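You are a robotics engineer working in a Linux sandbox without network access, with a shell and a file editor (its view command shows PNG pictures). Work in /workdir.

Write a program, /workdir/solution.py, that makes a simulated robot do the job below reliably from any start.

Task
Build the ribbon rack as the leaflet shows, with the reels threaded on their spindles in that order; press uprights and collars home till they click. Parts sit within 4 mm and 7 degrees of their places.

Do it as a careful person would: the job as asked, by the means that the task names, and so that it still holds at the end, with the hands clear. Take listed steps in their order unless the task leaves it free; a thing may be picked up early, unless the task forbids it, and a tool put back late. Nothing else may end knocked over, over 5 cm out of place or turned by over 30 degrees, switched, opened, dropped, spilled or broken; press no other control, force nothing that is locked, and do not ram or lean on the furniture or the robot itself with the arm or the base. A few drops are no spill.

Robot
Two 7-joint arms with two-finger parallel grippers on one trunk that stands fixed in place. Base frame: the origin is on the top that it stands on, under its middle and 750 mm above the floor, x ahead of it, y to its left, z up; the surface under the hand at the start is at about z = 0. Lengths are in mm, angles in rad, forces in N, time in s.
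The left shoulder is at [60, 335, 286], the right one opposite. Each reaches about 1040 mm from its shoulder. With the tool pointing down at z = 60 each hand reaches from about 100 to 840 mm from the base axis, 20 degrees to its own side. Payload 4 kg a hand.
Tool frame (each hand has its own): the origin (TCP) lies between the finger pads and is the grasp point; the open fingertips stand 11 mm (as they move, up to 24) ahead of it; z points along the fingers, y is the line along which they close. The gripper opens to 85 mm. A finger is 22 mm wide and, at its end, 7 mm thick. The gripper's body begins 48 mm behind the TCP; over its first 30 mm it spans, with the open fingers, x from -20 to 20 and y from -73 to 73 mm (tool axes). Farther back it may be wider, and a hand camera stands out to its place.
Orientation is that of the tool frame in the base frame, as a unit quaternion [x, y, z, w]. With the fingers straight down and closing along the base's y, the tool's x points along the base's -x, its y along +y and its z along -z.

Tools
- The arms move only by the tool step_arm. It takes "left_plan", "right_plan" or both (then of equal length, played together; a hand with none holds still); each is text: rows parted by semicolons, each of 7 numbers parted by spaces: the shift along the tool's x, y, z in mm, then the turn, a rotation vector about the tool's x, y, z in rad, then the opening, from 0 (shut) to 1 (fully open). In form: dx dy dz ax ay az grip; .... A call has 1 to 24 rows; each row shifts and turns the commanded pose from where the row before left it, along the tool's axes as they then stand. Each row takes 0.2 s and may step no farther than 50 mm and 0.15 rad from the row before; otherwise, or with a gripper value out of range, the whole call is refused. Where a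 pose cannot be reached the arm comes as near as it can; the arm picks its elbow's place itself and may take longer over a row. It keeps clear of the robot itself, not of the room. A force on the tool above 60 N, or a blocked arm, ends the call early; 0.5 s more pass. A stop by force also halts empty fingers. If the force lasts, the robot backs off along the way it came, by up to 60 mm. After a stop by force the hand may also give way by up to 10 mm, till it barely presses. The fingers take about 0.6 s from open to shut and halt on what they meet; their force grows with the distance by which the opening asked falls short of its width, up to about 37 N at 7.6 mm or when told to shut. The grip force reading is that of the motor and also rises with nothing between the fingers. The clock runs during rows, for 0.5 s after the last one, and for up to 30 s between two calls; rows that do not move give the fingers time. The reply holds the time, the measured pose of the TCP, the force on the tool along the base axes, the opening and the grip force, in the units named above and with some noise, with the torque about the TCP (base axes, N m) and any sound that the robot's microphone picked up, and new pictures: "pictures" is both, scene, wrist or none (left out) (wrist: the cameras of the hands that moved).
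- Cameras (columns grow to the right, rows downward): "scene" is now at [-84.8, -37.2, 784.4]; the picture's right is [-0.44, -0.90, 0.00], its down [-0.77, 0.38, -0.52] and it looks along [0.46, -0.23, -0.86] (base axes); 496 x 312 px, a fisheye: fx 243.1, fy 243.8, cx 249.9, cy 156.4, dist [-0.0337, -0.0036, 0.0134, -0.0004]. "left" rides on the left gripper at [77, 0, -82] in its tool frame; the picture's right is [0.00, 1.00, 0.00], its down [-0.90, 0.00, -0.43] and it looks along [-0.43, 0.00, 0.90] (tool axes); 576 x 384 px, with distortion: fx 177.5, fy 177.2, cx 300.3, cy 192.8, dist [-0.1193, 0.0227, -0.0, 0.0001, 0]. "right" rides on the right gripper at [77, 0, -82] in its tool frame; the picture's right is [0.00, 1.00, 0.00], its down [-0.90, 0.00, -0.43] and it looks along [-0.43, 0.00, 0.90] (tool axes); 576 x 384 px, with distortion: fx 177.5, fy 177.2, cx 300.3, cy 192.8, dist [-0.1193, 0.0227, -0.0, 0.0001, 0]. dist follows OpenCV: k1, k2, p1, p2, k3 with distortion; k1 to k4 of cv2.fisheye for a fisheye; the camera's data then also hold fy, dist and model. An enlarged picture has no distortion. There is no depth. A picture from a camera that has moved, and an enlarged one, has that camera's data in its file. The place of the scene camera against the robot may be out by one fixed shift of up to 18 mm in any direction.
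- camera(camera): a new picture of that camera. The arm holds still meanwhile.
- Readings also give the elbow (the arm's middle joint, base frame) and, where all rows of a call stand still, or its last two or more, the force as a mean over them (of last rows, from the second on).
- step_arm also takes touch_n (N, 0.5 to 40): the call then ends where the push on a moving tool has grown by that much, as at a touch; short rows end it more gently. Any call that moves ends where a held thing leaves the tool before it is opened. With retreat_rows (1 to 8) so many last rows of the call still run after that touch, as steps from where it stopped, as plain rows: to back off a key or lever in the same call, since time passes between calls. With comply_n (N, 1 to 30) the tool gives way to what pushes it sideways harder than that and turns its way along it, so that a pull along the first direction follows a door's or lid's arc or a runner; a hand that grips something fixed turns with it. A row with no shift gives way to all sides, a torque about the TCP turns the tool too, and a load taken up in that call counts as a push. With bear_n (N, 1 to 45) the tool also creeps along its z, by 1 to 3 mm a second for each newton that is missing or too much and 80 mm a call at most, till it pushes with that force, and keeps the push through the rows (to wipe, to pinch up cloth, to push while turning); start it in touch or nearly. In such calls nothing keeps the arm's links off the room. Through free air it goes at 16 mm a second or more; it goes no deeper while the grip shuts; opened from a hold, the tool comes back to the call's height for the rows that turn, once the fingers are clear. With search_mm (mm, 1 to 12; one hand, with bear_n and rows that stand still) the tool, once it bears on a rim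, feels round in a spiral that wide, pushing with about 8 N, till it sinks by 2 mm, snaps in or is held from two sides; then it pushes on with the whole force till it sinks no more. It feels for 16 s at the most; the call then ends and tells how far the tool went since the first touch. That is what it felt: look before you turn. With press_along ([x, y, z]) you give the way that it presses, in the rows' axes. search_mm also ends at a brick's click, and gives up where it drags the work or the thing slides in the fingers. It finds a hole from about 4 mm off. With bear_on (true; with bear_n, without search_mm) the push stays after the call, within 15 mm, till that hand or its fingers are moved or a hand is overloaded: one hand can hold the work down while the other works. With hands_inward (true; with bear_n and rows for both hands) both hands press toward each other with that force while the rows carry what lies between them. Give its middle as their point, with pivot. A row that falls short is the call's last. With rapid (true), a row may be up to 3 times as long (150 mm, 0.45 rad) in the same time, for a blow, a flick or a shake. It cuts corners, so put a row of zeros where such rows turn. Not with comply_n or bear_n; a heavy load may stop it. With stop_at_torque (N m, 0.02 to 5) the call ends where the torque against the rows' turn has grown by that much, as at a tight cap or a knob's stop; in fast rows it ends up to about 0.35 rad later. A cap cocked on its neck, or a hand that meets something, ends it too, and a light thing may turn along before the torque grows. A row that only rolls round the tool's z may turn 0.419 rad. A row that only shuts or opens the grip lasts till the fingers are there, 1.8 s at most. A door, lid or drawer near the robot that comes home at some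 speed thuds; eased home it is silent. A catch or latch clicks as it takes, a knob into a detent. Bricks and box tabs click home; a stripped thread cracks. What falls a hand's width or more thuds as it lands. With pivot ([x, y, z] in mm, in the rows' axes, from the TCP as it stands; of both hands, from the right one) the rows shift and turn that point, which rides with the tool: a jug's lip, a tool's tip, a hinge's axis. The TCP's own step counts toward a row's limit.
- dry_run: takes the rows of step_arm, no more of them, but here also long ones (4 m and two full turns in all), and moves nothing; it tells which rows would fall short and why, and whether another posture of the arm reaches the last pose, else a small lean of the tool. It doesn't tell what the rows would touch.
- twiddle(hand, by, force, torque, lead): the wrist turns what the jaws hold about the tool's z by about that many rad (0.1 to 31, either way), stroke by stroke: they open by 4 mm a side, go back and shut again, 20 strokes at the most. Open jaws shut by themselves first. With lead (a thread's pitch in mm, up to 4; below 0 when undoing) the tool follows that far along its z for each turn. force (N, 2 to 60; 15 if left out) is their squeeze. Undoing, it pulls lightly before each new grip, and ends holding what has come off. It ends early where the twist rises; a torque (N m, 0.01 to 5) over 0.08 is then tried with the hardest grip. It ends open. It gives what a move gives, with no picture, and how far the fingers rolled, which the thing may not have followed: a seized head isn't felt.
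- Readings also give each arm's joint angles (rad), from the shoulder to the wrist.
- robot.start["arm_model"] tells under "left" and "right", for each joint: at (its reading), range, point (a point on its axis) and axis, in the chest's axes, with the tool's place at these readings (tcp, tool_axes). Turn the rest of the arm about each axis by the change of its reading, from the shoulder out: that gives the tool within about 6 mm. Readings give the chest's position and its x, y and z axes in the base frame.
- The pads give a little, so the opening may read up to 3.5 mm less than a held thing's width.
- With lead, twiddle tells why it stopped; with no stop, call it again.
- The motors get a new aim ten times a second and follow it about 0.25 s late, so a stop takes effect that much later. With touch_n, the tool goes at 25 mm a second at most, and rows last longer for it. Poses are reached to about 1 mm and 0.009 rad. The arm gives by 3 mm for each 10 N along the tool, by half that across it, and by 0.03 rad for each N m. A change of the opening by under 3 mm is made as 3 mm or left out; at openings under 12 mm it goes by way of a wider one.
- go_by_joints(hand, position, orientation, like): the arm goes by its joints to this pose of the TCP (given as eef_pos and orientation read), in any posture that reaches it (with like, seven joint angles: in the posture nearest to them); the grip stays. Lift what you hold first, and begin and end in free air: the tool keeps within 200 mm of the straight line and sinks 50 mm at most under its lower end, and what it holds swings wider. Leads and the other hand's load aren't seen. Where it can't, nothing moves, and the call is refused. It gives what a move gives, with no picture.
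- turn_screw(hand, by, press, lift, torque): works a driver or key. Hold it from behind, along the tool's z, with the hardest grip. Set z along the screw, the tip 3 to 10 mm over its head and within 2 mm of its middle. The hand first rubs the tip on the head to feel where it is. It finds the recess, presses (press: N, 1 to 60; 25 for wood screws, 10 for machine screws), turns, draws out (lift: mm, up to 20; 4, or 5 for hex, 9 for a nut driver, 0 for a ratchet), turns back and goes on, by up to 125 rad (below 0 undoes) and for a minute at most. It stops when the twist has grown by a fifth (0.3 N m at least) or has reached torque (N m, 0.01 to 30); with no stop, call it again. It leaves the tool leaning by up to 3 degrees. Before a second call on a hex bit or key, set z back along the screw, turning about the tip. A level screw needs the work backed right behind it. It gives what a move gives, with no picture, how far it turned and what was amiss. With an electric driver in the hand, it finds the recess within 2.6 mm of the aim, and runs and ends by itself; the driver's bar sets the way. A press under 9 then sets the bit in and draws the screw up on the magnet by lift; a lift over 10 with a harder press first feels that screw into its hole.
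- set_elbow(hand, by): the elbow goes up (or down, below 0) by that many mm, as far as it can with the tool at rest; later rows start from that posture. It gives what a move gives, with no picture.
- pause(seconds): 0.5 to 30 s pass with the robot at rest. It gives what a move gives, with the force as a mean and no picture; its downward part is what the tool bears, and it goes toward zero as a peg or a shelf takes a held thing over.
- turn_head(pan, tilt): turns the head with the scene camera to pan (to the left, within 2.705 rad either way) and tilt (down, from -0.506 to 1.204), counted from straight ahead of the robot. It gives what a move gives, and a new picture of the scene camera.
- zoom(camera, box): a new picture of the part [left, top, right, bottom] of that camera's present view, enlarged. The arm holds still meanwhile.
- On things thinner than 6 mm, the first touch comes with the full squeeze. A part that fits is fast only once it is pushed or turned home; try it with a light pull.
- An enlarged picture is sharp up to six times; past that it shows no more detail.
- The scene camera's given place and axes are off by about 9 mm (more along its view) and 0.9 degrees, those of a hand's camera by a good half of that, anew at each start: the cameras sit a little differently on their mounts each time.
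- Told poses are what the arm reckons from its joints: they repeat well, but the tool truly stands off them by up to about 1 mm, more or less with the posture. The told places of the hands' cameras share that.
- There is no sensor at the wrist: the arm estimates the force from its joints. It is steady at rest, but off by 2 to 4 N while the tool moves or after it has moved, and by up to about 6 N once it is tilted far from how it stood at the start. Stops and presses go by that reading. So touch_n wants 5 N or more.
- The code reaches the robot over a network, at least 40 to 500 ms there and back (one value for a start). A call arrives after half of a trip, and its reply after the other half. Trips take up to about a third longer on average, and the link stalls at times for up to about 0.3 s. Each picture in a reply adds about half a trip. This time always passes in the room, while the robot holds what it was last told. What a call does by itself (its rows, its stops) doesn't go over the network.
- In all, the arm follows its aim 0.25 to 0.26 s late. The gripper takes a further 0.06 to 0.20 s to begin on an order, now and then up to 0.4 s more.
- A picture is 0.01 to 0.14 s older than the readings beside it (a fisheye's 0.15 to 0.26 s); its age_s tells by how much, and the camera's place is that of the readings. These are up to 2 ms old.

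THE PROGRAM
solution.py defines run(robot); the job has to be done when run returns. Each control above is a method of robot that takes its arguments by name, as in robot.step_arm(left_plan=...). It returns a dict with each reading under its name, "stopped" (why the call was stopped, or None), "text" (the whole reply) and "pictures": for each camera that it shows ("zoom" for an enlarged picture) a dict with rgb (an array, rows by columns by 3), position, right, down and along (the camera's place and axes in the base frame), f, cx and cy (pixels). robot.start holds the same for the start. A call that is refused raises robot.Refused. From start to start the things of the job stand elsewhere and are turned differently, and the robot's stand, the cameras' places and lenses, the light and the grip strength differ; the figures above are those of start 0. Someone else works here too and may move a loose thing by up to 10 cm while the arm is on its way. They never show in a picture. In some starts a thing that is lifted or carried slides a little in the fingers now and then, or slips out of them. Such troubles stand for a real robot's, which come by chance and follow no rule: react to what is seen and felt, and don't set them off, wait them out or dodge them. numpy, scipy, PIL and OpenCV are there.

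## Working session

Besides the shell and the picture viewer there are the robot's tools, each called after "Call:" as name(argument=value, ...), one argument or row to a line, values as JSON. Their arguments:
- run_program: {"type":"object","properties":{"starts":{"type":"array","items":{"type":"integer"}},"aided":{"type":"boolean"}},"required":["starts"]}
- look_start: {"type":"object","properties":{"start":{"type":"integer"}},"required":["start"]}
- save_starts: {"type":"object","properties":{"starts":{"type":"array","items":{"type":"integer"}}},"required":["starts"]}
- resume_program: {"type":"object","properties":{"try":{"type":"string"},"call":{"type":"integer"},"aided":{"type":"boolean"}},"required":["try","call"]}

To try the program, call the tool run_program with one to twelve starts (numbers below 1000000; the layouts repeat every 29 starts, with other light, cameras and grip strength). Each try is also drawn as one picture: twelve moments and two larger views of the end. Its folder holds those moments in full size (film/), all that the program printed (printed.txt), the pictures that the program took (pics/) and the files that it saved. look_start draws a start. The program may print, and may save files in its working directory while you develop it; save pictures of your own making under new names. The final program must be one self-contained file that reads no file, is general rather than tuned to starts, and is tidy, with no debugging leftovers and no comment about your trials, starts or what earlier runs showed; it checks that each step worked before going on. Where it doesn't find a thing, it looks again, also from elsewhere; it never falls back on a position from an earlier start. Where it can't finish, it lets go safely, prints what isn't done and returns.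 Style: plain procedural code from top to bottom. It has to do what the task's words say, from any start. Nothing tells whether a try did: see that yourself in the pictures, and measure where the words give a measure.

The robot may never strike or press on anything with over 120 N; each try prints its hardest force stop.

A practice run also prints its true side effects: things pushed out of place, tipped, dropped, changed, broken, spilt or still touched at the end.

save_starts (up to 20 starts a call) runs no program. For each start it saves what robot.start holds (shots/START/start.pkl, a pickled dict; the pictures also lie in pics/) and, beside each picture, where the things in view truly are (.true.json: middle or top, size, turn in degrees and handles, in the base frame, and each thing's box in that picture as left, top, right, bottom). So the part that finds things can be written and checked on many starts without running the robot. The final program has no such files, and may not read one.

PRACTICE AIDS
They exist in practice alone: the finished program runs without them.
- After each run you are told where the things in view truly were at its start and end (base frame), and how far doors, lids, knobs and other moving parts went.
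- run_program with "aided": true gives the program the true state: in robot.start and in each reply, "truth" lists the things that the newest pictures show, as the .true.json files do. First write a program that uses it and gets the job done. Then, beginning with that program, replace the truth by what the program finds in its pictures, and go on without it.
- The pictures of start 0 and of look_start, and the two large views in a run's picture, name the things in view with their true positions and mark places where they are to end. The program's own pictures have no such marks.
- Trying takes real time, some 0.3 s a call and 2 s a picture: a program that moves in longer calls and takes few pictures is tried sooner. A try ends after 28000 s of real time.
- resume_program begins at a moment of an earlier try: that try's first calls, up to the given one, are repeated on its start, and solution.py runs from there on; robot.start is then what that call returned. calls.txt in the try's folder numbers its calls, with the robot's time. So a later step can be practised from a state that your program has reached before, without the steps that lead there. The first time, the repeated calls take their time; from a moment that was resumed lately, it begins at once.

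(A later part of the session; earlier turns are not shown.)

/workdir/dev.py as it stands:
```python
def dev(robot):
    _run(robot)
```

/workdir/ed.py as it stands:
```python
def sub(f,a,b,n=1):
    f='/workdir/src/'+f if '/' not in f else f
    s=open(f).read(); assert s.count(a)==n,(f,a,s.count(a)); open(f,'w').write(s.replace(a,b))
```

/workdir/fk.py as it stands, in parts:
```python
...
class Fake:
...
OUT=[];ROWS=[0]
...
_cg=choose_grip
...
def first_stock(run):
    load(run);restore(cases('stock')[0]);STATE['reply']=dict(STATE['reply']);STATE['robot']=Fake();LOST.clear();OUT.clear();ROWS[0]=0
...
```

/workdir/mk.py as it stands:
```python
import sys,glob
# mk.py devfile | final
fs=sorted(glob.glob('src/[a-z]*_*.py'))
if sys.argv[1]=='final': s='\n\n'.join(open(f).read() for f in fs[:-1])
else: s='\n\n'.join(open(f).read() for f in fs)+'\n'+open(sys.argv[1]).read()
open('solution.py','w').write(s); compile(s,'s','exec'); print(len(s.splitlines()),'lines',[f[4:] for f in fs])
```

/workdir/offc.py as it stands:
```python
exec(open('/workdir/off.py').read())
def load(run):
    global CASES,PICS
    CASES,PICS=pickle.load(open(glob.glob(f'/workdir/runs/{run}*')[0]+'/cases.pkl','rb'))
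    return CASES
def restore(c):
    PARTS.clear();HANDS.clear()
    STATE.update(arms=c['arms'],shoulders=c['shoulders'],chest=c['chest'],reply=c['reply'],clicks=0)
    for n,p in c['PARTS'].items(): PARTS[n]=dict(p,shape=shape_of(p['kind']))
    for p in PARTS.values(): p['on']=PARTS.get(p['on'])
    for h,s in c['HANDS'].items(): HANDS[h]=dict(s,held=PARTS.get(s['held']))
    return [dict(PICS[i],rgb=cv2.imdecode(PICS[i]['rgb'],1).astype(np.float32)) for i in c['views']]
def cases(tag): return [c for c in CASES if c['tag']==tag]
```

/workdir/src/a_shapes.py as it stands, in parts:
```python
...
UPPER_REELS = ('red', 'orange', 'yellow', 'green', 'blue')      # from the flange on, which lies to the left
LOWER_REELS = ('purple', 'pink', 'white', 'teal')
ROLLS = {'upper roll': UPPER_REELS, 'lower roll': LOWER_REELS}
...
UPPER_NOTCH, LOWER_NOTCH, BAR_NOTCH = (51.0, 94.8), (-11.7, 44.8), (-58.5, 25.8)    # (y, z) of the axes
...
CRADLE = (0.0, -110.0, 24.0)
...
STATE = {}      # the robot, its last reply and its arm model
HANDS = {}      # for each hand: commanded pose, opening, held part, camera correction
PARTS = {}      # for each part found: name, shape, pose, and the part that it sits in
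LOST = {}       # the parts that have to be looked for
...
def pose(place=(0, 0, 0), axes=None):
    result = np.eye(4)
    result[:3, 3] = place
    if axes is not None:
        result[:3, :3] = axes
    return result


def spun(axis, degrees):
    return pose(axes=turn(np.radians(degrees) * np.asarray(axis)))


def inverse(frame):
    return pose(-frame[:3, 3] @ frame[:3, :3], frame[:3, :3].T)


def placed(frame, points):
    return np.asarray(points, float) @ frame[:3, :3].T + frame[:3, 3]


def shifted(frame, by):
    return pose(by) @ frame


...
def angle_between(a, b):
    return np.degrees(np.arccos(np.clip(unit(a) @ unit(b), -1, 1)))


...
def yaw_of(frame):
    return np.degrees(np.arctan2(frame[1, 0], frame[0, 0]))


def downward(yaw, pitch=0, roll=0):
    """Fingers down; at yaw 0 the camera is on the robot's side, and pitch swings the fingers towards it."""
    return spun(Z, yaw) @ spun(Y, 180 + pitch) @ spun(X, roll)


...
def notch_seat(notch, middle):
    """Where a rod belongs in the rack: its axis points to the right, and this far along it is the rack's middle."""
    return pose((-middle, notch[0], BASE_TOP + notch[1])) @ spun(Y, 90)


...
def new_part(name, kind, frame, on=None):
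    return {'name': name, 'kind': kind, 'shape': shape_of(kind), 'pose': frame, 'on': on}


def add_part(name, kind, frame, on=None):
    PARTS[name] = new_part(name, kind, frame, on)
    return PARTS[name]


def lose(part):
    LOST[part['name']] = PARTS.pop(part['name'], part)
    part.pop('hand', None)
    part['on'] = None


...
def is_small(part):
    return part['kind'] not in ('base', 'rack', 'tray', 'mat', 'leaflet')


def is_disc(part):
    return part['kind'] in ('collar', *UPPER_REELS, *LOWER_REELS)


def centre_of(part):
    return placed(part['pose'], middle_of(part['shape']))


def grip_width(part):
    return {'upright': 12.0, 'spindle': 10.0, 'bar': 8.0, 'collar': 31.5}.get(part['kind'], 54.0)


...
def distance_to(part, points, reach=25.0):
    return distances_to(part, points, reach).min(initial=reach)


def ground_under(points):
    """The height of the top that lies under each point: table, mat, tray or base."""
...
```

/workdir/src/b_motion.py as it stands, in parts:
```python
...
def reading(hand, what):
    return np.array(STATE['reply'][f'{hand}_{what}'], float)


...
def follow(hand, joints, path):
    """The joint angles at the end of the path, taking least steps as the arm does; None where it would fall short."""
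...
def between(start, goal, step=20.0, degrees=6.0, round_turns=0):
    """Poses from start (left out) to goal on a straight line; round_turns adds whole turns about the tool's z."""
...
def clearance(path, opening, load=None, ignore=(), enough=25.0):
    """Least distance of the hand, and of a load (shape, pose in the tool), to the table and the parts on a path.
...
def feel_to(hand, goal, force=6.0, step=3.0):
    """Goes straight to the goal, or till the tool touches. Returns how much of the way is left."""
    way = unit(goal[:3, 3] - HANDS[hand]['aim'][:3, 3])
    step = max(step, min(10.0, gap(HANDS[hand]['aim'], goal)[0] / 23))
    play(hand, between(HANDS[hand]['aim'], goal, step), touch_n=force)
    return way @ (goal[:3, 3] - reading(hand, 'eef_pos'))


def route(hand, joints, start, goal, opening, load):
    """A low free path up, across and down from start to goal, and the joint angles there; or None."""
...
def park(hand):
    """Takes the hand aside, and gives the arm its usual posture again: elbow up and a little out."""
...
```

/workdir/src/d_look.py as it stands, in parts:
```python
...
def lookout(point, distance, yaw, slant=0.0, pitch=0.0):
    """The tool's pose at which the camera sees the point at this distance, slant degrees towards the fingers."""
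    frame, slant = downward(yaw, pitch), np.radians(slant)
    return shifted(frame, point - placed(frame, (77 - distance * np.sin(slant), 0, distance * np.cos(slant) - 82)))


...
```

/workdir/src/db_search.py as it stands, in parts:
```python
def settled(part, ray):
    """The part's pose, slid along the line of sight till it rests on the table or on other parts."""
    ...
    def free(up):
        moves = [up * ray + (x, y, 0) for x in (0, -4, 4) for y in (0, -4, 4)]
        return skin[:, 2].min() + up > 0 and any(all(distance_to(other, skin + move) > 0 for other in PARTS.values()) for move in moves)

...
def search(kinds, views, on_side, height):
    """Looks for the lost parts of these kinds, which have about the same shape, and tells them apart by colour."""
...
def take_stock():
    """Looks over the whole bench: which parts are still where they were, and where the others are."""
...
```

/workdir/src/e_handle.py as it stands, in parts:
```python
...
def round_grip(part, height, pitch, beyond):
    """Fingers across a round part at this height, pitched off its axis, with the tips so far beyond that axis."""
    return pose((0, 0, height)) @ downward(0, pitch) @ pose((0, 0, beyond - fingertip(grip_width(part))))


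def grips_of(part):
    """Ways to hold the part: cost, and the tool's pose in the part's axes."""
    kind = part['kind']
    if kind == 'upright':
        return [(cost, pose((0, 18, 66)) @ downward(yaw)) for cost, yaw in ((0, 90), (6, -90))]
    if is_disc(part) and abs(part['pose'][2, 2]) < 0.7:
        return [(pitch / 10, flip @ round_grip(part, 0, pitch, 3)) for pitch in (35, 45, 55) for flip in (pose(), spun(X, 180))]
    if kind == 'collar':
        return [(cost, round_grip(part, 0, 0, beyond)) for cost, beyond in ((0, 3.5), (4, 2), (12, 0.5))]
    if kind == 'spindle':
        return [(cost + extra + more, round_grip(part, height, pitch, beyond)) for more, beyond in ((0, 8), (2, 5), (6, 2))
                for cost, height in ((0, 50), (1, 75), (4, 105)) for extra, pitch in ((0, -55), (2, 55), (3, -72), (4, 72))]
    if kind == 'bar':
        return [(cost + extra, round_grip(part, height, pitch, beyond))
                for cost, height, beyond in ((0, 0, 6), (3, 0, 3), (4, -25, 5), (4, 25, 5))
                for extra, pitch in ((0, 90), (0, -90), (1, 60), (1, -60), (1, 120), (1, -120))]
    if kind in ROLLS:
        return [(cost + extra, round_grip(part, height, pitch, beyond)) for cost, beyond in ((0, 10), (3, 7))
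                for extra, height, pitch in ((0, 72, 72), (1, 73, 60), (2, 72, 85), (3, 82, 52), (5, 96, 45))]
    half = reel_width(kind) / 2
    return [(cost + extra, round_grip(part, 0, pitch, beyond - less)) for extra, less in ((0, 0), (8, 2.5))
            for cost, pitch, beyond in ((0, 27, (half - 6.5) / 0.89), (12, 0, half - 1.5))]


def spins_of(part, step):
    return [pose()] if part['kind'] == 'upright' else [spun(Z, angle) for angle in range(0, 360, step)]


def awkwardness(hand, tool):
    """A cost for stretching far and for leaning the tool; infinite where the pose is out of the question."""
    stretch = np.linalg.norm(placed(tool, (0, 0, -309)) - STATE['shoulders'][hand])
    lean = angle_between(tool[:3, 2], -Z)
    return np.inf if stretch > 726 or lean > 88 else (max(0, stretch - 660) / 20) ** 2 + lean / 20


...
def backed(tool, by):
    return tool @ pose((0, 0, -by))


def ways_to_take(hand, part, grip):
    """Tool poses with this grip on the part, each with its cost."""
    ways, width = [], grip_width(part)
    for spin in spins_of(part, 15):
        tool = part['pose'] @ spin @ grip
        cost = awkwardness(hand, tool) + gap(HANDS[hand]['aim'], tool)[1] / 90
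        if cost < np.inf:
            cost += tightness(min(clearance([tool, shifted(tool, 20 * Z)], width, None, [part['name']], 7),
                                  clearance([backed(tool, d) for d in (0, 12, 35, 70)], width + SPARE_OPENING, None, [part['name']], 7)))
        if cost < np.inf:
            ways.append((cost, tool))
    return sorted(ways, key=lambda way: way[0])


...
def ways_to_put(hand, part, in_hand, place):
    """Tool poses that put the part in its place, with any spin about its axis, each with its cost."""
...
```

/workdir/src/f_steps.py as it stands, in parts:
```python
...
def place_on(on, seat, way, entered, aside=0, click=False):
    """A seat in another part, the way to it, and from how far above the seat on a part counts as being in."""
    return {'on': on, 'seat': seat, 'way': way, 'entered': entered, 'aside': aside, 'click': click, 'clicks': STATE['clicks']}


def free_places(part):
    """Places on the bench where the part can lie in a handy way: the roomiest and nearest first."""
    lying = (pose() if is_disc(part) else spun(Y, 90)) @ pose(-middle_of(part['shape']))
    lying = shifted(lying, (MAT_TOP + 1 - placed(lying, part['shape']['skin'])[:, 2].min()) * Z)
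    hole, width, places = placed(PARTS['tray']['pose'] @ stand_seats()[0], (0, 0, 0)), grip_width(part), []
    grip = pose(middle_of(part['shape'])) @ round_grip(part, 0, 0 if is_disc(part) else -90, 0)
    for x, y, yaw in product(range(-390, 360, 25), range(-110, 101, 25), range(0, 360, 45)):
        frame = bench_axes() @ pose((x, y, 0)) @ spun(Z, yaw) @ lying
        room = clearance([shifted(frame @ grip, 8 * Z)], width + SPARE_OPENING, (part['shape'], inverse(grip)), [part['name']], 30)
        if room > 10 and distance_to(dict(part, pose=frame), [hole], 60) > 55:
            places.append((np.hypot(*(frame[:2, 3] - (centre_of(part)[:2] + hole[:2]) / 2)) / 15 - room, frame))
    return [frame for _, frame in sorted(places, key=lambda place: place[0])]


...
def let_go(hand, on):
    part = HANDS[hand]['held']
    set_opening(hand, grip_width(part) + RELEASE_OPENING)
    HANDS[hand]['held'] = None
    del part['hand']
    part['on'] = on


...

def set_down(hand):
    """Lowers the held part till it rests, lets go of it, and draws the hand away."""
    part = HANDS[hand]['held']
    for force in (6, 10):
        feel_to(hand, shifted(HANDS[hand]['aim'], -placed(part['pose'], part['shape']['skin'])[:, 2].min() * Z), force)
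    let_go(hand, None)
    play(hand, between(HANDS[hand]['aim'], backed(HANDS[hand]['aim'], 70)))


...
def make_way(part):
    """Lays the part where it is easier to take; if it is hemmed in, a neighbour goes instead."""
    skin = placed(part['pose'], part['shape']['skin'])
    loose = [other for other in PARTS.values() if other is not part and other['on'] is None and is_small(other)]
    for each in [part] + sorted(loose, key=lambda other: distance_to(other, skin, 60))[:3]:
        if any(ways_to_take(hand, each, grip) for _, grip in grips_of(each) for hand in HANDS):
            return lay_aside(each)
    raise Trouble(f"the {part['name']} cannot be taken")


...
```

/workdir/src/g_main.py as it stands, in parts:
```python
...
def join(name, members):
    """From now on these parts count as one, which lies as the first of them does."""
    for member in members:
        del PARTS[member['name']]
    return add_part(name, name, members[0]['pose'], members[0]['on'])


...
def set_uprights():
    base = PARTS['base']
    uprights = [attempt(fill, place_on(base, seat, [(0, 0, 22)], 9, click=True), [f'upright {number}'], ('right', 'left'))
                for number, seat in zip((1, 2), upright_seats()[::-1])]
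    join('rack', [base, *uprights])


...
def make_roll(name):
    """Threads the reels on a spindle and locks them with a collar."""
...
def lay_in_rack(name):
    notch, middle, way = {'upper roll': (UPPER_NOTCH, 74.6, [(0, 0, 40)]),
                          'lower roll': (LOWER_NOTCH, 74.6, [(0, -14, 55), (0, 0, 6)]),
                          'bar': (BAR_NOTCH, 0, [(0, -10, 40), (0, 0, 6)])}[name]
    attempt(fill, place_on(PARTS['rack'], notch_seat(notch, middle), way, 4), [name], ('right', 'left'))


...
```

```bash
cd /workdir; cat > t15.py <<'EOF'
"""offline first take_stock with the recorded pictures, then the kinematic flow"""
exec(open('/workdir/fk.py').read())
G={};exec(open('/workdir/src/d_look.py').read(),globals().copy() if 0 else G) if 0 else None
import re
def real(name,file):
    s=open('/workdir/src/'+file).read();m=re.search(r'^def '+name+r'\(.*?(?=^def |\Z)',s,re.S|re.M);exec(m.group(0),globals())
stub=check_part,take_stock
for run in sys.argv[1:]:
    load(run);first=cases('stock')[0]['calls']
    close=[v for c in cases('close') if c['calls']<=first for v in restore(c)]
    V=restore(cases('round')[0]);STATE.update(reply=dict(STATE['reply']),robot=Fake(),rounds=0);LOST.clear();OUT.clear();ROWS[0]=0
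    for name in (*UPPER_REELS, *LOWER_REELS, 'bar', 'collar 1', 'collar 2'): lose(new_part(name, name.split()[0], pose()))
    LOST['bar']['seats'] = [(PARTS['tray'], pose(CRADLE) @ spun(Y, 90))]
    look_round=lambda a:V
    def look_down(spot,regions,*a):
        d=[np.linalg.norm(v['tool'][:2,3]-lookout(spot[:3,3],282,yaw_of(spot)-90,9)[:2,3]) for v in close]
        return [close[np.argmin(d)]] if min(d)<25 else []
    real('check_part','d_look.py');real('take_stock','db_search.py');t=time.time();take_stock();check_part,take_stock=stub
    print(run,round(time.time()-t),list(LOST),{n:(*centre_of(p).round().astype(int).tolist(),round(angle_between(p['pose'][:3,2],Z))) for n,p in PARTS.items() if is_small(p) and 'upr' not in n})
    try:
        set_uprights()
        for n in ROLLS: make_roll(n);lay_in_rack(n)
        lay_in_rack('bar');r='OK'
    except Stop: r='FAIL'
    print(run,r,ROWS[0]//5,'s',' '.join(OUT),flush=True)
EOF
(python3 t15.py 018_start3 018_start4 018_start6 > /tmp/a.txt 2>&1 & python3 t15.py 018_start11 018_start12 018_start18 > /tmp/b.txt 2>&1; wait); cat /tmp/a.txt /tmp/b.txt
```

```text
018_start3 21 [] {'spindle 1': (471, -283, 83, 0), 'spindle 2': (466, -223, 83, 0), 'orange': (703, 288, 10, 0), 'pink': (539, 297, 20, 0), 'red': (453, 211, 18, 0), 'teal': (539, 211, 20, 0), 'green': (452, 297, 17, 0), 'blue': (625, 211, 18, 0), 'purple': (344, 203, 12, 0), 'yellow': (539, 125, 18, 0), 'white': (626, 80, 19, 17), 'bar': (686, -295, 12, 87), 'collar 1': (688, -347, 10, 18), 'collar 2': (556, -216, 12, 0)}
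Looking again: there is no way to get the spindle 2 to its place.
018_start3 FAIL 342 s upright 1:r0 upright 2:r0 spindle 2:r55 red:l27 orange:l27 yellow:l27 green:l27 blue:l27 collar 2:r0 upper roll:r72 pink:r27
018_start4 32 [] {'spindle 2': (479, -214, 83, 0), 'orange': (649, 315, 18, 0), 'green': (454, 295, 18, 0), 'red': (454, 209, 18, 0), 'teal': (381, 266, 13, 0), 'pink': (540, 295, 20, 0), 'purple': (394, 125, 18, 10), 'blue': (664, 187, 19, 1), 'white': (668, 25, 12, 0), 'yellow': (552, 170, 18, 0), 'spindle 1': (406, -461, 11, 95), 'bar': (606, -335, 19, 88), 'collar 1': (570, -214, 13, 0), 'collar 2': (571, -279, 12, 0)}
Looking again: the bar cannot be taken.
018_start4 FAIL 589 s upright 1:r0 upright 2:r0 spindle 2:r55 red:l27 orange:l27 yellow:l27 green:l27 blue:l27 collar 1:r0 upper roll:r72 spindle 1:r55 purple:l27 pink:l27 white:l27 teal:l27 bar:r90 collar 2:r0 lower roll:l60(4s) !!IK left [562.22 -26.77 166.07] !!IK left [562.22 -26.77 183.04] !!IK left [562.22 -26.77 200.  ]
018_start6 22 [] {'spindle 2': (480, -319, 83, 4), 'bar': (649, -410, 24, 90), 'pink': (540, 196, 20, 0), 'red': (427, 118, 17, 0), 'orange': (664, 216, 17, 0), 'teal': (541, 110, 20, 0), 'white': (705, -98, 13, 1), 'blue': (662, 107, 17, 0), 'yellow': (541, 24, 18, 0), 'green': (454, 195, 17, 0), 'purple': (431, 13, 20, 0), 'spindle 1': (694, -426, 17, 98), 'collar 1': (610, -422, 12, 0), 'collar 2': (571, -315, 13, 0)}
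018_start6 OK 580 s upright 1:r0 upright 2:r0 spindle 2:r55 red:l27 orange:l27 yellow:l27 green:l27 blue:l27 collar 1:r0 upper roll:r72 spindle 1:r72(3s) purple:l27 pink:l27 white:l27 teal:l27 collar 2:r0 lower roll:r72 bar:r90
018_start11 26 [] {'spindle 2': (491, -167, 84, 0), 'bar': (679, -114, 24, 90), 'orange': (338, 311, 10, 0), 'teal': (233, 176, 20, 0), 'blue': (295, 237, 17, 0), 'yellow': (294, 116, 17, 0), 'red': (172, 116, 17, 0), 'purple': (202, -19, 13, 0), 'pink': (173, 237, 21, 0), 'green': (112, 177, 18, 0), 'white': (502, 77, 13, 0), 'spindle 1': (601, -400, 16, 90), 'collar 1': (755, -204, 14, 0), 'collar 2': (555, -103, 14, 0)}
018_start11 OK 595 s upright 1:r0 upright 2:r0 spindle 2:r55 red:l27 orange:l27 yellow:l27 green:r27(5s) blue:l27 collar 1:r0 upper roll:r72 spindle 1:r55 purple:l27 pink:r27(5s) white:l27 teal:r27 collar 2:r0 lower roll:r72 bar:r90
018_start12 35 [] {'spindle 2': (479, -216, 84, 0), 'red': (453, 209, 18, 0), 'pink': (540, 295, 20, 0), 'orange': (626, 296, 17, 0), 'yellow': (539, 123, 19, 0), 'purple': (453, 123, 21, 0), 'white': (634, 13, 13, 0), 'blue': (675, 217, 16, 13), 'teal': (540, 210, 20, 0), 'green': (419, 291, 17, 0), 'spindle 1': (694, -340, 16, 99), 'bar': (580, -407, 19, 82), 'collar 1': (596, -302, 13, 0), 'collar 2': (570, -214, 14, 0)}
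018_start12 OK 576 s upright 1:r0 upright 2:r0 spindle 2:r55(11s) red:l27 orange:l27 yellow:l27 green:l27 blue:l27 collar 1:r0 upper roll:r72 spindle 1:r72 purple:l27 pink:l27 white:l27 teal:l27 collar 2:r0 lower roll:l60(8s) bar:r90
018_start18 33 [] {'orange': (626, 297, 18, 0), 'blue': (710, 271, 10, 0), 'red': (452, 212, 18, 0), 'teal': (538, 211, 20, 0), 'pink': (496, 288, 20, 0), 'green': (405, 293, 16, 14), 'purple': (390, 117, 17, 9), 'yellow': (537, 125, 18, 0), 'white': (658, 103, 20, 0), 'spindle 1': (608, -331, 20, 94), 'spindle 2': (506, -220, 28, 91), 'bar': (688, -354, 12, 87), 'collar 1': (570, -214, 13, 0), 'collar 2': (570, -280, 13, 0)}
Looking again: there is no way to lay the bar aside.
018_start18 FAIL 553 s upright 1:r0 upright 2:r0 spindle 2:r55 red:l27 orange:l27 yellow:l27 green:l27 blue:l27 collar 1:r0 upper roll:r72 spindle 1:r55 purple:l27 pink:l27 white:l27 teal:l27 collar 2:r0 lower roll:r72
```

```bash
cd /workdir; python3 - <<'EOF'
from ed import sub
sub('f_steps.py','''    for force in (6, 10):
        feel_to(hand, shifted(HANDS[hand]['aim'], -placed(part['pose'], part['shape']['skin'])[:, 2].min() * Z), force)
    let_go(hand, None)
''','''    skin = placed(part['pose'], part['shape']['skin'])
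    goal = shifted(HANDS[hand]['aim'], -max(0, (skin[:, 2] - ground_under(skin)).min() + 2) * Z)
    if feel_to(hand, goal) > 5:
        feel_to(hand, goal, 10)
    let_go(hand, None)
''')
sub('f_steps.py','''        set_down(hand)
        return
''','''        set_down(hand)
        part['pose'] = settled(part, Z)
        return
''')
sub('f_steps.py',"(pose() if is_disc(part) else spun(Y, 90))","(pose() if is_disc(part) else spun(Y, 95 if part['kind'] == 'spindle' else 90))")
sub('db_search.py',"all(distance_to(other, skin + move) > 0 for other in PARTS.values())","all(distance_to(other, skin + move) > 0 for other in PARTS.values() if other is not part)")
EOF
cat > /tmp/a.py <<'EOF'
exec(open('/workdir/fk.py').read())
first_stock('018_start18')
for n in list(PARTS):
    if n not in('bar','tray','mat','leaflet','base'): del PARTS[n]
b=PARTS.pop('base');rack=add_part('rack','rack',b['pose'])
add_part('upper roll','upper roll',rack['pose']@notch_seat(UPPER_NOTCH,74.6));add_part('lower roll','lower roll',rack['pose']@notch_seat(LOWER_NOTCH,74.6))
p=PARTS['bar'];p['pose']=shifted(p['pose'],2*Z);place=place_on(rack,notch_seat(BAR_NOTCH,0),[(0, -10, 40), (0, 0, 6)],4)
print(p['pose'])
for h in HANDS: park(h)
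for c,g in grips_of(p):
    print(c,g[:3,3].round(),g[:3,2].round(1),[(len(ways_to_take(h,p,g)),len(ways_to_put(h,p,inverse(g),place))) for h in HANDS])
print(_cg(p,place,('right','left')))
EOF
python3 /tmp/a.py
```

```text
[[  -0.02   -0.89   -0.46  689.5 ]
 [   0.04   -0.46    0.89 -354.11]
 [  -1.     -0.      0.05   11.99]
 [   0.      0.      0.      1.  ]]
0 [18.  0.  0.] [-1.  0. -0.] [(0, 14), (1, 5)]
0 [-18.   0.  -0.] [1. 0. 0.] [(0, 14), (1, 5)]
1 [16.  0.  9.] [-0.9  0.  -0.5] [(0, 10), (0, 10)]
1 [-16.   0.   9.] [ 0.9  0.  -0.5] [(0, 10), (0, 10)]
1 [16.  0. -9.] [-0.9  0.   0.5] [(0, 10), (0, 0)]
1 [-16.   0.  -9.] [0.9 0.  0.5] [(0, 10), (0, 0)]
3 [21.  0.  0.] [-1.  0. -0.] [(0, 14), (2, 5)]
3 [-21.   0.  -0.] [1. 0. 0.] [(0, 14), (2, 5)]
4 [18.  0. 10.] [-0.9  0.  -0.5] [(0, 11), (0, 11)]
4 [-18.   0.  10.] [ 0.9  0.  -0.5] [(0, 11), (0, 11)]
4 [ 18.   0. -10.] [-0.9  0.   0.5] [(0, 11), (0, 0)]
4 [-18.   0. -10.] [0.9 0.  0.5] [(0, 11), (0, 0)]
4 [ 19.   0. -25.] [-1.  0. -0.] [(0, 14), (3, 4)]
4 [-19.   0. -25.] [1. 0. 0.] [(0, 14), (3, 4)]
5 [ 16.   0. -16.] [-0.9  0.  -0.5] [(0, 10), (1, 10)]
5 [-16.   0. -16.] [ 0.9  0.  -0.5] [(0, 10), (1, 10)]
5 [ 16.   0. -34.] [-0.9  0.   0.5] [(0, 10), (0, 0)]
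5 [-16.   0. -34.] [0.9 0.  0.5] [(0, 10), (0, 0)]
4 [19.  0. 25.] [-1.  0. -0.] [(0, 14), (1, 7)]
4 [-19.   0.  25.] [1. 0. 0.] [(0, 14), (1, 7)]
5 [16.  0. 34.] [-0.9  0.  -0.5] [(0, 13), (0, 13)]
5 [-16.   0.  34.] [ 0.9  0.  -0.5] [(0, 12), (0, 12)]
5 [16.  0. 16.] [-0.9  0.   0.5] [(0, 10), (0, 0)]
5 [-16.   0.  16.] [0.9 0.  0.5] [(0, 10), (0, 0)]
('right', array([[  0.5 ,  -0.  ,   0.87, -16.43],
       [ -0.  ,  -1.  ,   0.  ,  -0.  ],
       [  0.87,   0.  ,  -0.5 , -15.51],
       [  0.  ,   0.  ,   0.  ,   1.  ]]))
```

```bash
cd /workdir; cat >> t15.py <<'EOF'
    pickle.dump(({n:{k:(v['name'] if k=='on' and v else v) for k,v in p.items() if k in('name','kind','pose','on')} for n,p in PARTS.items()},{h:dict(s,held=None) for h,s in HANDS.items()},{k:v for k,v in STATE.items() if k!='robot'}),open(f'/tmp/end_{run}.pkl','wb'))
EOF
cat >> fk.py <<'EOF'
def end_state(run):
    P,H,S=pickle.load(open(f'/tmp/end_{run}.pkl','rb'));restore(dict(S,PARTS=P,HANDS=H,views=[]));STATE.update(S,robot=Fake())
EOF
(python3 t15.py 018_start3 018_start4 > /tmp/a.txt 2>&1 & python3 t15.py 018_start18 > /tmp/b.txt 2>&1; wait); cat /tmp/a.txt /tmp/b.txt | grep -v "{'"
cat > /tmp/a.py <<'EOF'
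exec(open('/workdir/fk.py').read())
end_state('018_start18');p=PARTS['bar'];print(p['pose'],reading('right','joint angles'),STATE['arms']['right']['range'].T)
for c,g in grips_of(p):
    for a,take in ways_to_take('right',p,g):
        f=route('right',reading('right','joint angles'),HANDS['right']['aim'],backed(take,70),20,None)
        print(c,round(a,1),take[:3,3].round(),take[:3,2],round(yaw_of(take)),f and follow('right',f[1],between(backed(take,70),take)+between(take,shifted(take,30*Z))))
EOF
python3 /tmp/a.py
```

```text
Looking again: there is no way to get the collar 1 to its place.
018_start3 FAIL 504 s upright 1:r0 upright 2:r0 spindle 2:r55 red:l27 orange:l27 yellow:l27 green:l27 blue:l27 collar 2:r0 upper roll:r72 spindle 2:r55 purple:l27 pink:l27 white:l27 teal:l27 bar:r90
018_start4 OK 619 s upright 1:r0 upright 2:r0 spindle 2:r55 red:l27 orange:l27 yellow:l27 green:l27 blue:l27 collar 1:r0 upper roll:r72 spindle 1:r55 purple:l27 pink:l27 white:l27 teal:l27 bar:r90 collar 2:r0 lower roll:l60(4s) bar:r90
Looking again: there is no way to lay the bar aside.
018_start18 FAIL 553 s upright 1:r0 upright 2:r0 spindle 2:r55 red:l27 orange:l27 yellow:l27 green:l27 blue:l27 collar 1:r0 upper roll:r72 spindle 1:r55 purple:l27 pink:l27 white:l27 teal:l27 collar 2:r0 lower roll:r72
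[[  -0.02   -0.89   -0.46  688.39]
 [   0.05   -0.46    0.89 -354.34]
 [  -1.     -0.      0.05   12.04]
 [   0.      0.      0.      1.  ]] [ 0.64  1.06 -0.79  0.97  1.26  1.84  2.09] [[-3.05 -2.2  -3.05  0.03 -3.05 -2.04 -3.05]
 [ 3.05  2.2   3.05  2.53  3.05  2.04  3.05]]
3 9.5 [ 694. -353.   32.] [-0.25 -0.08 -0.96] 118 None
3 9.9 [ 694. -353.   32.] [-0.25 -0.08 -0.96] -62 None
4 21.5 [ 705. -375.   29.] [-0.25 -0.08 -0.96] 118 None
4 21.9 [ 705. -375.   29.] [-0.25 -0.08 -0.96] -62 None
```

```bash
cd /workdir; cat >> fk.py <<'EOF'
def blockers(path,opening,ignore=()):
    P=dict(PARTS);r={}
    for n,p in P.items():
        if n in ignore: continue
        PARTS.clear();PARTS[n]=p;v=clearance(path,opening,None,[],7)
        if v<7:r[n]=round(float(v),1)
    PARTS.clear();PARTS.update(P);return r
def why_take(name,hand,which=None):
    p=PARTS[name];w=grip_width(p)
    for i,(c,g) in enumerate(grips_of(p)):
      if which is None or i in which:
        for spin in spins_of(p,15):
            t=p['pose']@spin@g
            if t[2,2]<-0.8: print(i,t[:3,3].round(),t[:3,2].round(2),round(yaw_of(t)),round(awkwardness(hand,t),1),blockers([t,shifted(t,20*Z)],w,[name]),blockers([backed(t,d) for d in (0,12,35,70)],w+12,[name]))
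EOF
cat > /tmp/a.py <<'EOF'
exec(open('/workdir/fk.py').read())
end_state('018_start18');why_take('bar','right',[0,6,12,18]);print(STATE['shoulders'])
end_state('018_start3');print({n:centre_of(p).round() for n,p in PARTS.items()});why_take('collar 1','right',[2])
EOF
python3 /tmp/a.py
```

```text
0 [ 681. -359.   28.] [ 0.42  0.27 -0.86] 118 1.5 {'tray': -12.9, 'mat': 2.1, 'leaflet': 2.1, 'rack': 2.1, 'upper roll': 2.1, 'lower roll': 2.1} {'tray': -9.4, 'mat': -9.4, 'leaflet': -9.4, 'rack': -9.4, 'upper roll': -9.4, 'lower roll': -9.4}
0 [ 685. -357.   29.] [ 0.21  0.16 -0.96] 118 0.8 {'tray': -15.4} {'tray': -13.3, 'mat': 5.1, 'leaflet': 5.1, 'rack': 5.1, 'upper roll': 5.1, 'lower roll': 5.1}
0 [ 689. -355.   30.] [-0.02  0.05 -1.  ] 118 0.1 {'tray': -5.5} {'tray': -8.2}
0 [ 693. -353.   29.] [-0.25 -0.08 -0.96] 118 7.8 {'tray': -0.2} {'tray': -2.1, 'mat': 5.2, 'leaflet': 5.2, 'rack': 5.2, 'upper roll': 5.2, 'lower roll': 5.2}
0 [ 697. -351.   28.] [-0.46 -0.19 -0.87] 118 inf {'tray': 2.2, 'mat': 2.2, 'leaflet': 2.2, 'rack': 2.2, 'upper roll': 2.2, 'lower roll': 2.2} {'tray': -9.3, 'mat': -9.3, 'leaflet': -9.3, 'rack': -9.3, 'upper roll': -9.3, 'lower roll': -9.3}
6 [ 680. -360.   30.] [ 0.42  0.27 -0.86] 118 1.5 {'tray': -13.7} {'tray': -19.8, 'mat': 1.0, 'leaflet': 1.0, 'rack': 1.0, 'upper roll': 1.0, 'lower roll': 1.0}
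6 [ 684. -358.   32.] [ 0.21  0.16 -0.96] 118 0.8 {'tray': -5.0} {'tray': -14.8}
6 [ 689. -355.   33.] [-0.02  0.05 -1.  ] 118 0.1 {'tray': 4.0} {'tray': -5.2}
6 [ 694. -353.   32.] [-0.25 -0.08 -0.96] 118 8.0 {} {'tray': 6.3}
6 [ 698. -350.   30.] [-0.46 -0.19 -0.87] 118 inf {} {'tray': 1.1, 'mat': 1.1, 'leaflet': 1.1, 'rack': 1.1, 'upper roll': 1.1, 'lower roll': 1.1}
12 [ 692. -382.   27.] [ 0.42  0.27 -0.86] 118 1.5 {'tray': 0.5, 'mat': 0.5, 'leaflet': 0.5, 'rack': 0.5, 'upper roll': 0.5, 'lower roll': 0.5} {'tray': -11.0, 'mat': -11.0, 'leaflet': -11.0, 'rack': -11.0, 'upper roll': -11.0, 'lower roll': -11.0}
12 [ 696. -380.   29.] [ 0.21  0.16 -0.96] 118 0.8 {'tray': 2.2} {'tray': -4.0, 'mat': 3.9, 'leaflet': 3.9, 'rack': 3.9, 'upper roll': 3.9, 'lower roll': 3.9}
12 [ 700. -377.   30.] [-0.02  0.05 -1.  ] 118 0.1 {} {'tray': -4.8}
12 [ 705. -375.   29.] [-0.25 -0.08 -0.96] 118 11.3 {} {'tray': 4.0, 'mat': 4.0, 'leaflet': 4.0, 'rack': 4.0, 'upper roll': 4.0, 'lower roll': 4.0}
12 [ 709. -373.   27.] [-0.46 -0.19 -0.87] 118 inf {'tray': 0.5, 'mat': 0.5, 'leaflet': 0.5, 'rack': 0.5, 'upper roll': 0.5, 'lower roll': 0.5} {'tray': -11.0, 'mat': -11.0, 'leaflet': -11.0, 'rack': -11.0, 'upper roll': -11.0, 'lower roll': -11.0}
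18 [ 669. -337.   30.] [ 0.42  0.27 -0.86] 118 1.5 {'tray': -15.6} {'tray': -0.8, 'mat': -0.8, 'leaflet': -0.8, 'rack': -0.8, 'upper roll': -0.8, 'lower roll': -0.8}
18 [ 673. -335.   32.] [ 0.21  0.16 -0.96] 118 0.8 {'tray': -10.9} {'tray': -15.8}
18 [ 677. -333.   32.] [-0.02  0.05 -1.  ] 118 0.1 {'tray': 0.3} {'tray': 0.8}
18 [ 682. -331.   32.] [-0.25 -0.08 -0.96] 118 5.3 {'tray': -0.3} {'tray': -4.4}
18 [ 686. -329.   30.] [-0.46 -0.19 -0.87] 118 inf {'tray': -8.8} {'tray': -0.8, 'mat': -0.8, 'leaflet': -0.8, 'rack': -0.8, 'upper roll': -0.8, 'lower roll': -0.8}
{'left': array([ 57.1, 334.3, 285.9]), 'right': array([  59. , -335.5,  285.9])}
{'tray': array([ 534., -313.,   14.]), 'mat': array([538., 210.,   4.]), 'leaflet': array([242., -78., 131.]), 'spindle 2': array([ 471., -283.,   83.]), 'pink': array([ 471., -283.,   67.]), 'teal': array([ 471., -283.,  117.]), 'purple': array([ 471., -283.,   42.]), 'white': array([ 471., -283.,   92.]), 'bar': array([ 594., -292.,   16.]), 'collar 1': array([ 688., -347.,   10.]), 'rack': array([583., -65.,  66.]), 'upper roll': array([ 580., -116.,  119.])}
2 [ 694. -346.   32.] [-0.3  -0.03 -0.95] 175 inf {} {}
2 [ 694. -346.   32.] [-0.3  -0.03 -0.95] -169 inf {} {}
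2 [ 694. -346.   32.] [-0.3  -0.03 -0.95] -154 inf {} {}
2 [ 694. -346.   32.] [-0.3  -0.03 -0.95] -138 inf {} {}
2 [ 694. -346.   32.] [-0.3  -0.03 -0.95] -123 inf {} {}
2 [ 694. -346.   32.] [-0.3  -0.03 -0.95] -108 inf {'tray': 2.1} {'tray': 2.9, 'mat': 6.2, 'leaflet': 6.2, 'spindle 2': 6.2, 'pink': 6.2, 'teal': 6.2, 'purple': 6.2, 'white': 6.2, 'bar': 6.2, 'rack': 6.2, 'upper roll': 6.2}
2 [ 694. -346.   32.] [-0.3  -0.03 -0.95] -94 inf {'tray': 5.8} {'tray': -4.2, 'mat': 6.5, 'leaflet': 6.5, 'spindle 2': 6.5, 'pink': 6.5, 'teal': 6.5, 'purple': 6.5, 'white': 6.5, 'bar': 6.5, 'rack': 6.5, 'upper roll': 6.5}
2 [ 694. -346.   32.] [-0.3  -0.03 -0.95] -80 inf {} {'tray': 1.5}
2 [ 694. -346.   32.] [-0.3  -0.03 -0.95] -65 inf {'tray': 2.4} {'tray': -4.7, 'mat': 6.0, 'leaflet': 6.0, 'spindle 2': 6.0, 'pink': 6.0, 'teal': 6.0, 'purple': 6.0, 'white': 6.0, 'bar': 6.0, 'rack': 6.0, 'upper roll': 6.0}
2 [ 694. -346.   32.] [-0.3  -0.03 -0.95] -51 inf {'tray': 3.7} {'tray': 3.9}
2 [ 694. -346.   32.] [-0.3  -0.03 -0.95] -36 inf {} {}
2 [ 694. -346.   32.] [-0.3  -0.03 -0.95] -21 inf {} {}
2 [ 694. -346.   32.] [-0.3  -0.03 -0.95] -5 inf {} {}
2 [ 694. -346.   32.] [-0.3  -0.03 -0.95] 11 inf {} {}
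2 [ 694. -346.   32.] [-0.3  -0.03 -0.95] 26 inf {} {}
2 [ 694. -346.   32.] [-0.3  -0.03 -0.95] 42 inf {} {}
2 [ 694. -346.   32.] [-0.3  -0.03 -0.95] 57 inf {} {}
2 [ 694. -346.   32.] [-0.3  -0.03 -0.95] 72 inf {'tray': 2.1} {'tray': 2.9, 'mat': 6.2, 'leaflet': 6.2, 'spindle 2': 6.2, 'pink': 6.2, 'teal': 6.2, 'purple': 6.2, 'white': 6.2, 'bar': 6.2, 'rack': 6.2, 'upper roll': 6.2}
2 [ 694. -346.   32.] [-0.3  -0.03 -0.95] 86 inf {'tray': 5.8} {'tray': -4.2, 'mat': 6.5, 'leaflet': 6.5, 'spindle 2': 6.5, 'pink': 6.5, 'teal': 6.5, 'purple': 6.5, 'white': 6.5, 'bar': 6.5, 'rack': 6.5, 'upper roll': 6.5}
2 [ 694. -346.   32.] [-0.3  -0.03 -0.95] 100 inf {} {'tray': 0.9}
2 [ 694. -346.   32.] [-0.3  -0.03 -0.95] 115 inf {'tray': 2.4} {'tray': -4.7, 'mat': 6.0, 'leaflet': 6.0, 'spindle 2': 6.0, 'pink': 6.0, 'teal': 6.0, 'purple': 6.0, 'white': 6.0, 'bar': 6.0, 'rack': 6.0, 'upper roll': 6.0}
2 [ 694. -346.   32.] [-0.3  -0.03 -0.95] 129 inf {'tray': 3.7} {'tray': 3.9}
2 [ 694. -346.   32.] [-0.3  -0.03 -0.95] 144 inf {} {}
2 [ 694. -346.   32.] [-0.3  -0.03 -0.95] 159 inf {} {}
```

```bash
cd /workdir; python3 - <<'EOF'
from ed import sub
s=open('src/e_handle.py').read()
a=s.index('def grips_of');b=s.index('def awkwardness')
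s=s[:a]+'''def grips_of(part):
    """Ways to hold the part: cost, and the tool's pose in the part's axes."""
    kind = part['kind']
    if kind == 'upright':
        return [(cost, pose((0, 18, 66)) @ downward(yaw)) for cost, yaw in ((0, 90), (6, -90))]
    if is_disc(part) and abs(part['pose'][2, 2]) < 0.7:
        return [(pitch / 10, flip @ round_grip(part, 0, pitch, 3)) for pitch in (35, 45, 55) for flip in (pose(), spun(X, 180))]
    if is_disc(part):
        best, depth = 0 if kind == 'collar' else 27, part['shape']['high'][2] - 1.5
        return [(abs(pitch - best) / 2 + less ** 2, round_grip(part, 0, pitch, (depth - less - 11 * np.sin(lean)) / np.cos(lean)))
                for pitch, lean in ((0, 0), (14, 0.244), (27, 0.471)) for less in (0, 1.5, 3)
                if depth - less - 11 * np.sin(lean) > -1]
    heights, pitches, depths = {
        'spindle': ({50: 0, 75: 1, 105: 4}, {-55: 0, 55: 2, -72: 3, 72: 4}, {8: 0, 5: 2, 2: 6}),
        'bar': ({0: 0, -22: 3, 22: 3, -40: 6, 40: 6}, {60: 1, 90: 0, 120: 1, -60: 1, -90: 0, -120: 1}, {6: 0, 4: 2, 2.5: 5}),
    }.get(kind, ({72: 0, 82: 2, 94: 4}, {72: 0, 60: 1, 85: 2, 52: 3, 45: 4}, {10: 0, 7: 3}))
    return [(heights[height] + pitches[pitch] + depths[depth], round_grip(part, height, pitch, depth))
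            for height, pitch, depth in product(heights, pitches, depths)]


def spins_of(part, step):
    return [pose()] if part['kind'] == 'upright' else [spun(Z, angle) for angle in range(0, 360, step)]


'''+s[b:]
open('src/e_handle.py','w').write(s)
sub('e_handle.py',"    for spin in spins_of(part, 15):\n        tool = part['pose'] @ spin @ grip","    for spin in spins_of(part, 15 if abs(part['pose'][2, 2]) > 0.7 else 8):\n        tool = part['pose'] @ spin @ grip")
EOF
(python3 t15.py 018_start3 018_start4 018_start6 > /tmp/a.txt 2>&1 & python3 t15.py 018_start11 018_start12 018_start18 > /tmp/b.txt 2>&1; wait); cat /tmp/a.txt /tmp/b.txt | grep -v "{'"
```

```text
018_start3 OK 578 s upright 1:r0 upright 2:r0 spindle 2:r55 red:l27 orange:l27 yellow:l27 green:l27 blue:l27 collar 1:r14 upper roll:r72 spindle 2:r55 purple:l27 pink:l27 white:l27 teal:l27 collar 2:r0 lower roll:r72 bar:r60(4s)
018_start4 OK 601 s upright 1:r0 upright 2:r0 spindle 2:r55 red:l27 orange:l27 yellow:l27 green:l27 blue:l27 collar 1:r0 upper roll:r72 spindle 1:r55 purple:l27 pink:l27 white:l27 teal:l27 bar:r90 collar 2:r0 lower roll:r85(9s) bar:r90
018_start6 OK 569 s upright 1:r0 upright 2:r0 spindle 2:r55 red:l27 orange:l27 yellow:l27 green:l27 blue:l27 collar 1:r0 upper roll:r72 spindle 1:r72(4s) purple:l27 pink:l27 white:l27 teal:l27 collar 2:r0 lower roll:r72 bar:r90
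018_start11 OK 595 s upright 1:r0 upright 2:r0 spindle 2:r55 red:l27(4s) orange:l27 yellow:l27 green:r27(8s) blue:l27 collar 1:r0 upper roll:r72 spindle 1:r55 purple:l27 pink:r27(6s) white:l27 teal:r27(5s) collar 2:r0 lower roll:r72 bar:r90
018_start12 OK 572 s upright 1:r0 upright 2:r0 spindle 2:r55(10s) red:l27 orange:l27 yellow:l27 green:l27 blue:l27 collar 1:r0 upper roll:r72 spindle 1:r72 purple:l27 pink:l27 white:l27 teal:l27 collar 2:r0 lower roll:l60(14s) bar:r90
018_start18 OK 583 s upright 1:r0 upright 2:r0 spindle 2:r55 red:l27 orange:l27 yellow:l27 green:l27 blue:l27 collar 1:r0 upper roll:r72 spindle 1:r55 purple:l27 pink:l27 white:l27 teal:l27 collar 2:r0 lower roll:r72 bar:r90
```

```bash
cd /workdir; python3 - <<'EOF'
from ed import sub
sub('e_handle.py',"        return [(pitch / 10, flip @ round_grip(part, 0, pitch, 3)) for pitch in (35, 45, 55) for flip in (pose(), spun(X, 180))]",
"        return [(pitch / 10, round_grip(part, 0, pitch, 3)) for pitch in (35, 45, 55)]")
sub('e_handle.py',"{60: 1, 90: 0, 120: 1, -60: 1, -90: 0, -120: 1}","{60: 1, 90: 0, 120: 1}")
sub('e_handle.py','''    return [pose()] if part['kind'] == 'upright' else [spun(Z, angle) for angle in range(0, 360, step)]
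''','''    """The turns that leave the part as it is."""
    flips = (0, 180) if is_disc(part) or part['kind'] == 'bar' else (0,)
    angles = (0,) if part['kind'] == 'upright' else range(0, 360, step)
    return [spun(Z, angle) @ spun(X, flip) for flip in flips for angle in angles]
''')
EOF
python3 t15.py 018_start18 | grep -v "{'"; python3 mk.py dev.py
```

```text
018_start18 OK 580 s upright 1:r0 upright 2:r0 spindle 2:r55 red:l27 orange:l27 yellow:l27 green:l27 blue:l27 collar 1:r0 upper roll:r72 spindle 1:r55 purple:l27 pink:l27 white:l27 teal:l27 collar 2:r0 lower roll:r72 bar:r90(3s)
1791 lines ['a_shapes.py', 'b_motion.py', 'c_vision.py', 'd_look.py', 'da_survey.py', 'db_search.py', 'e_handle.py', 'f_steps.py', 'g_main.py', 'z_dev.py']
```

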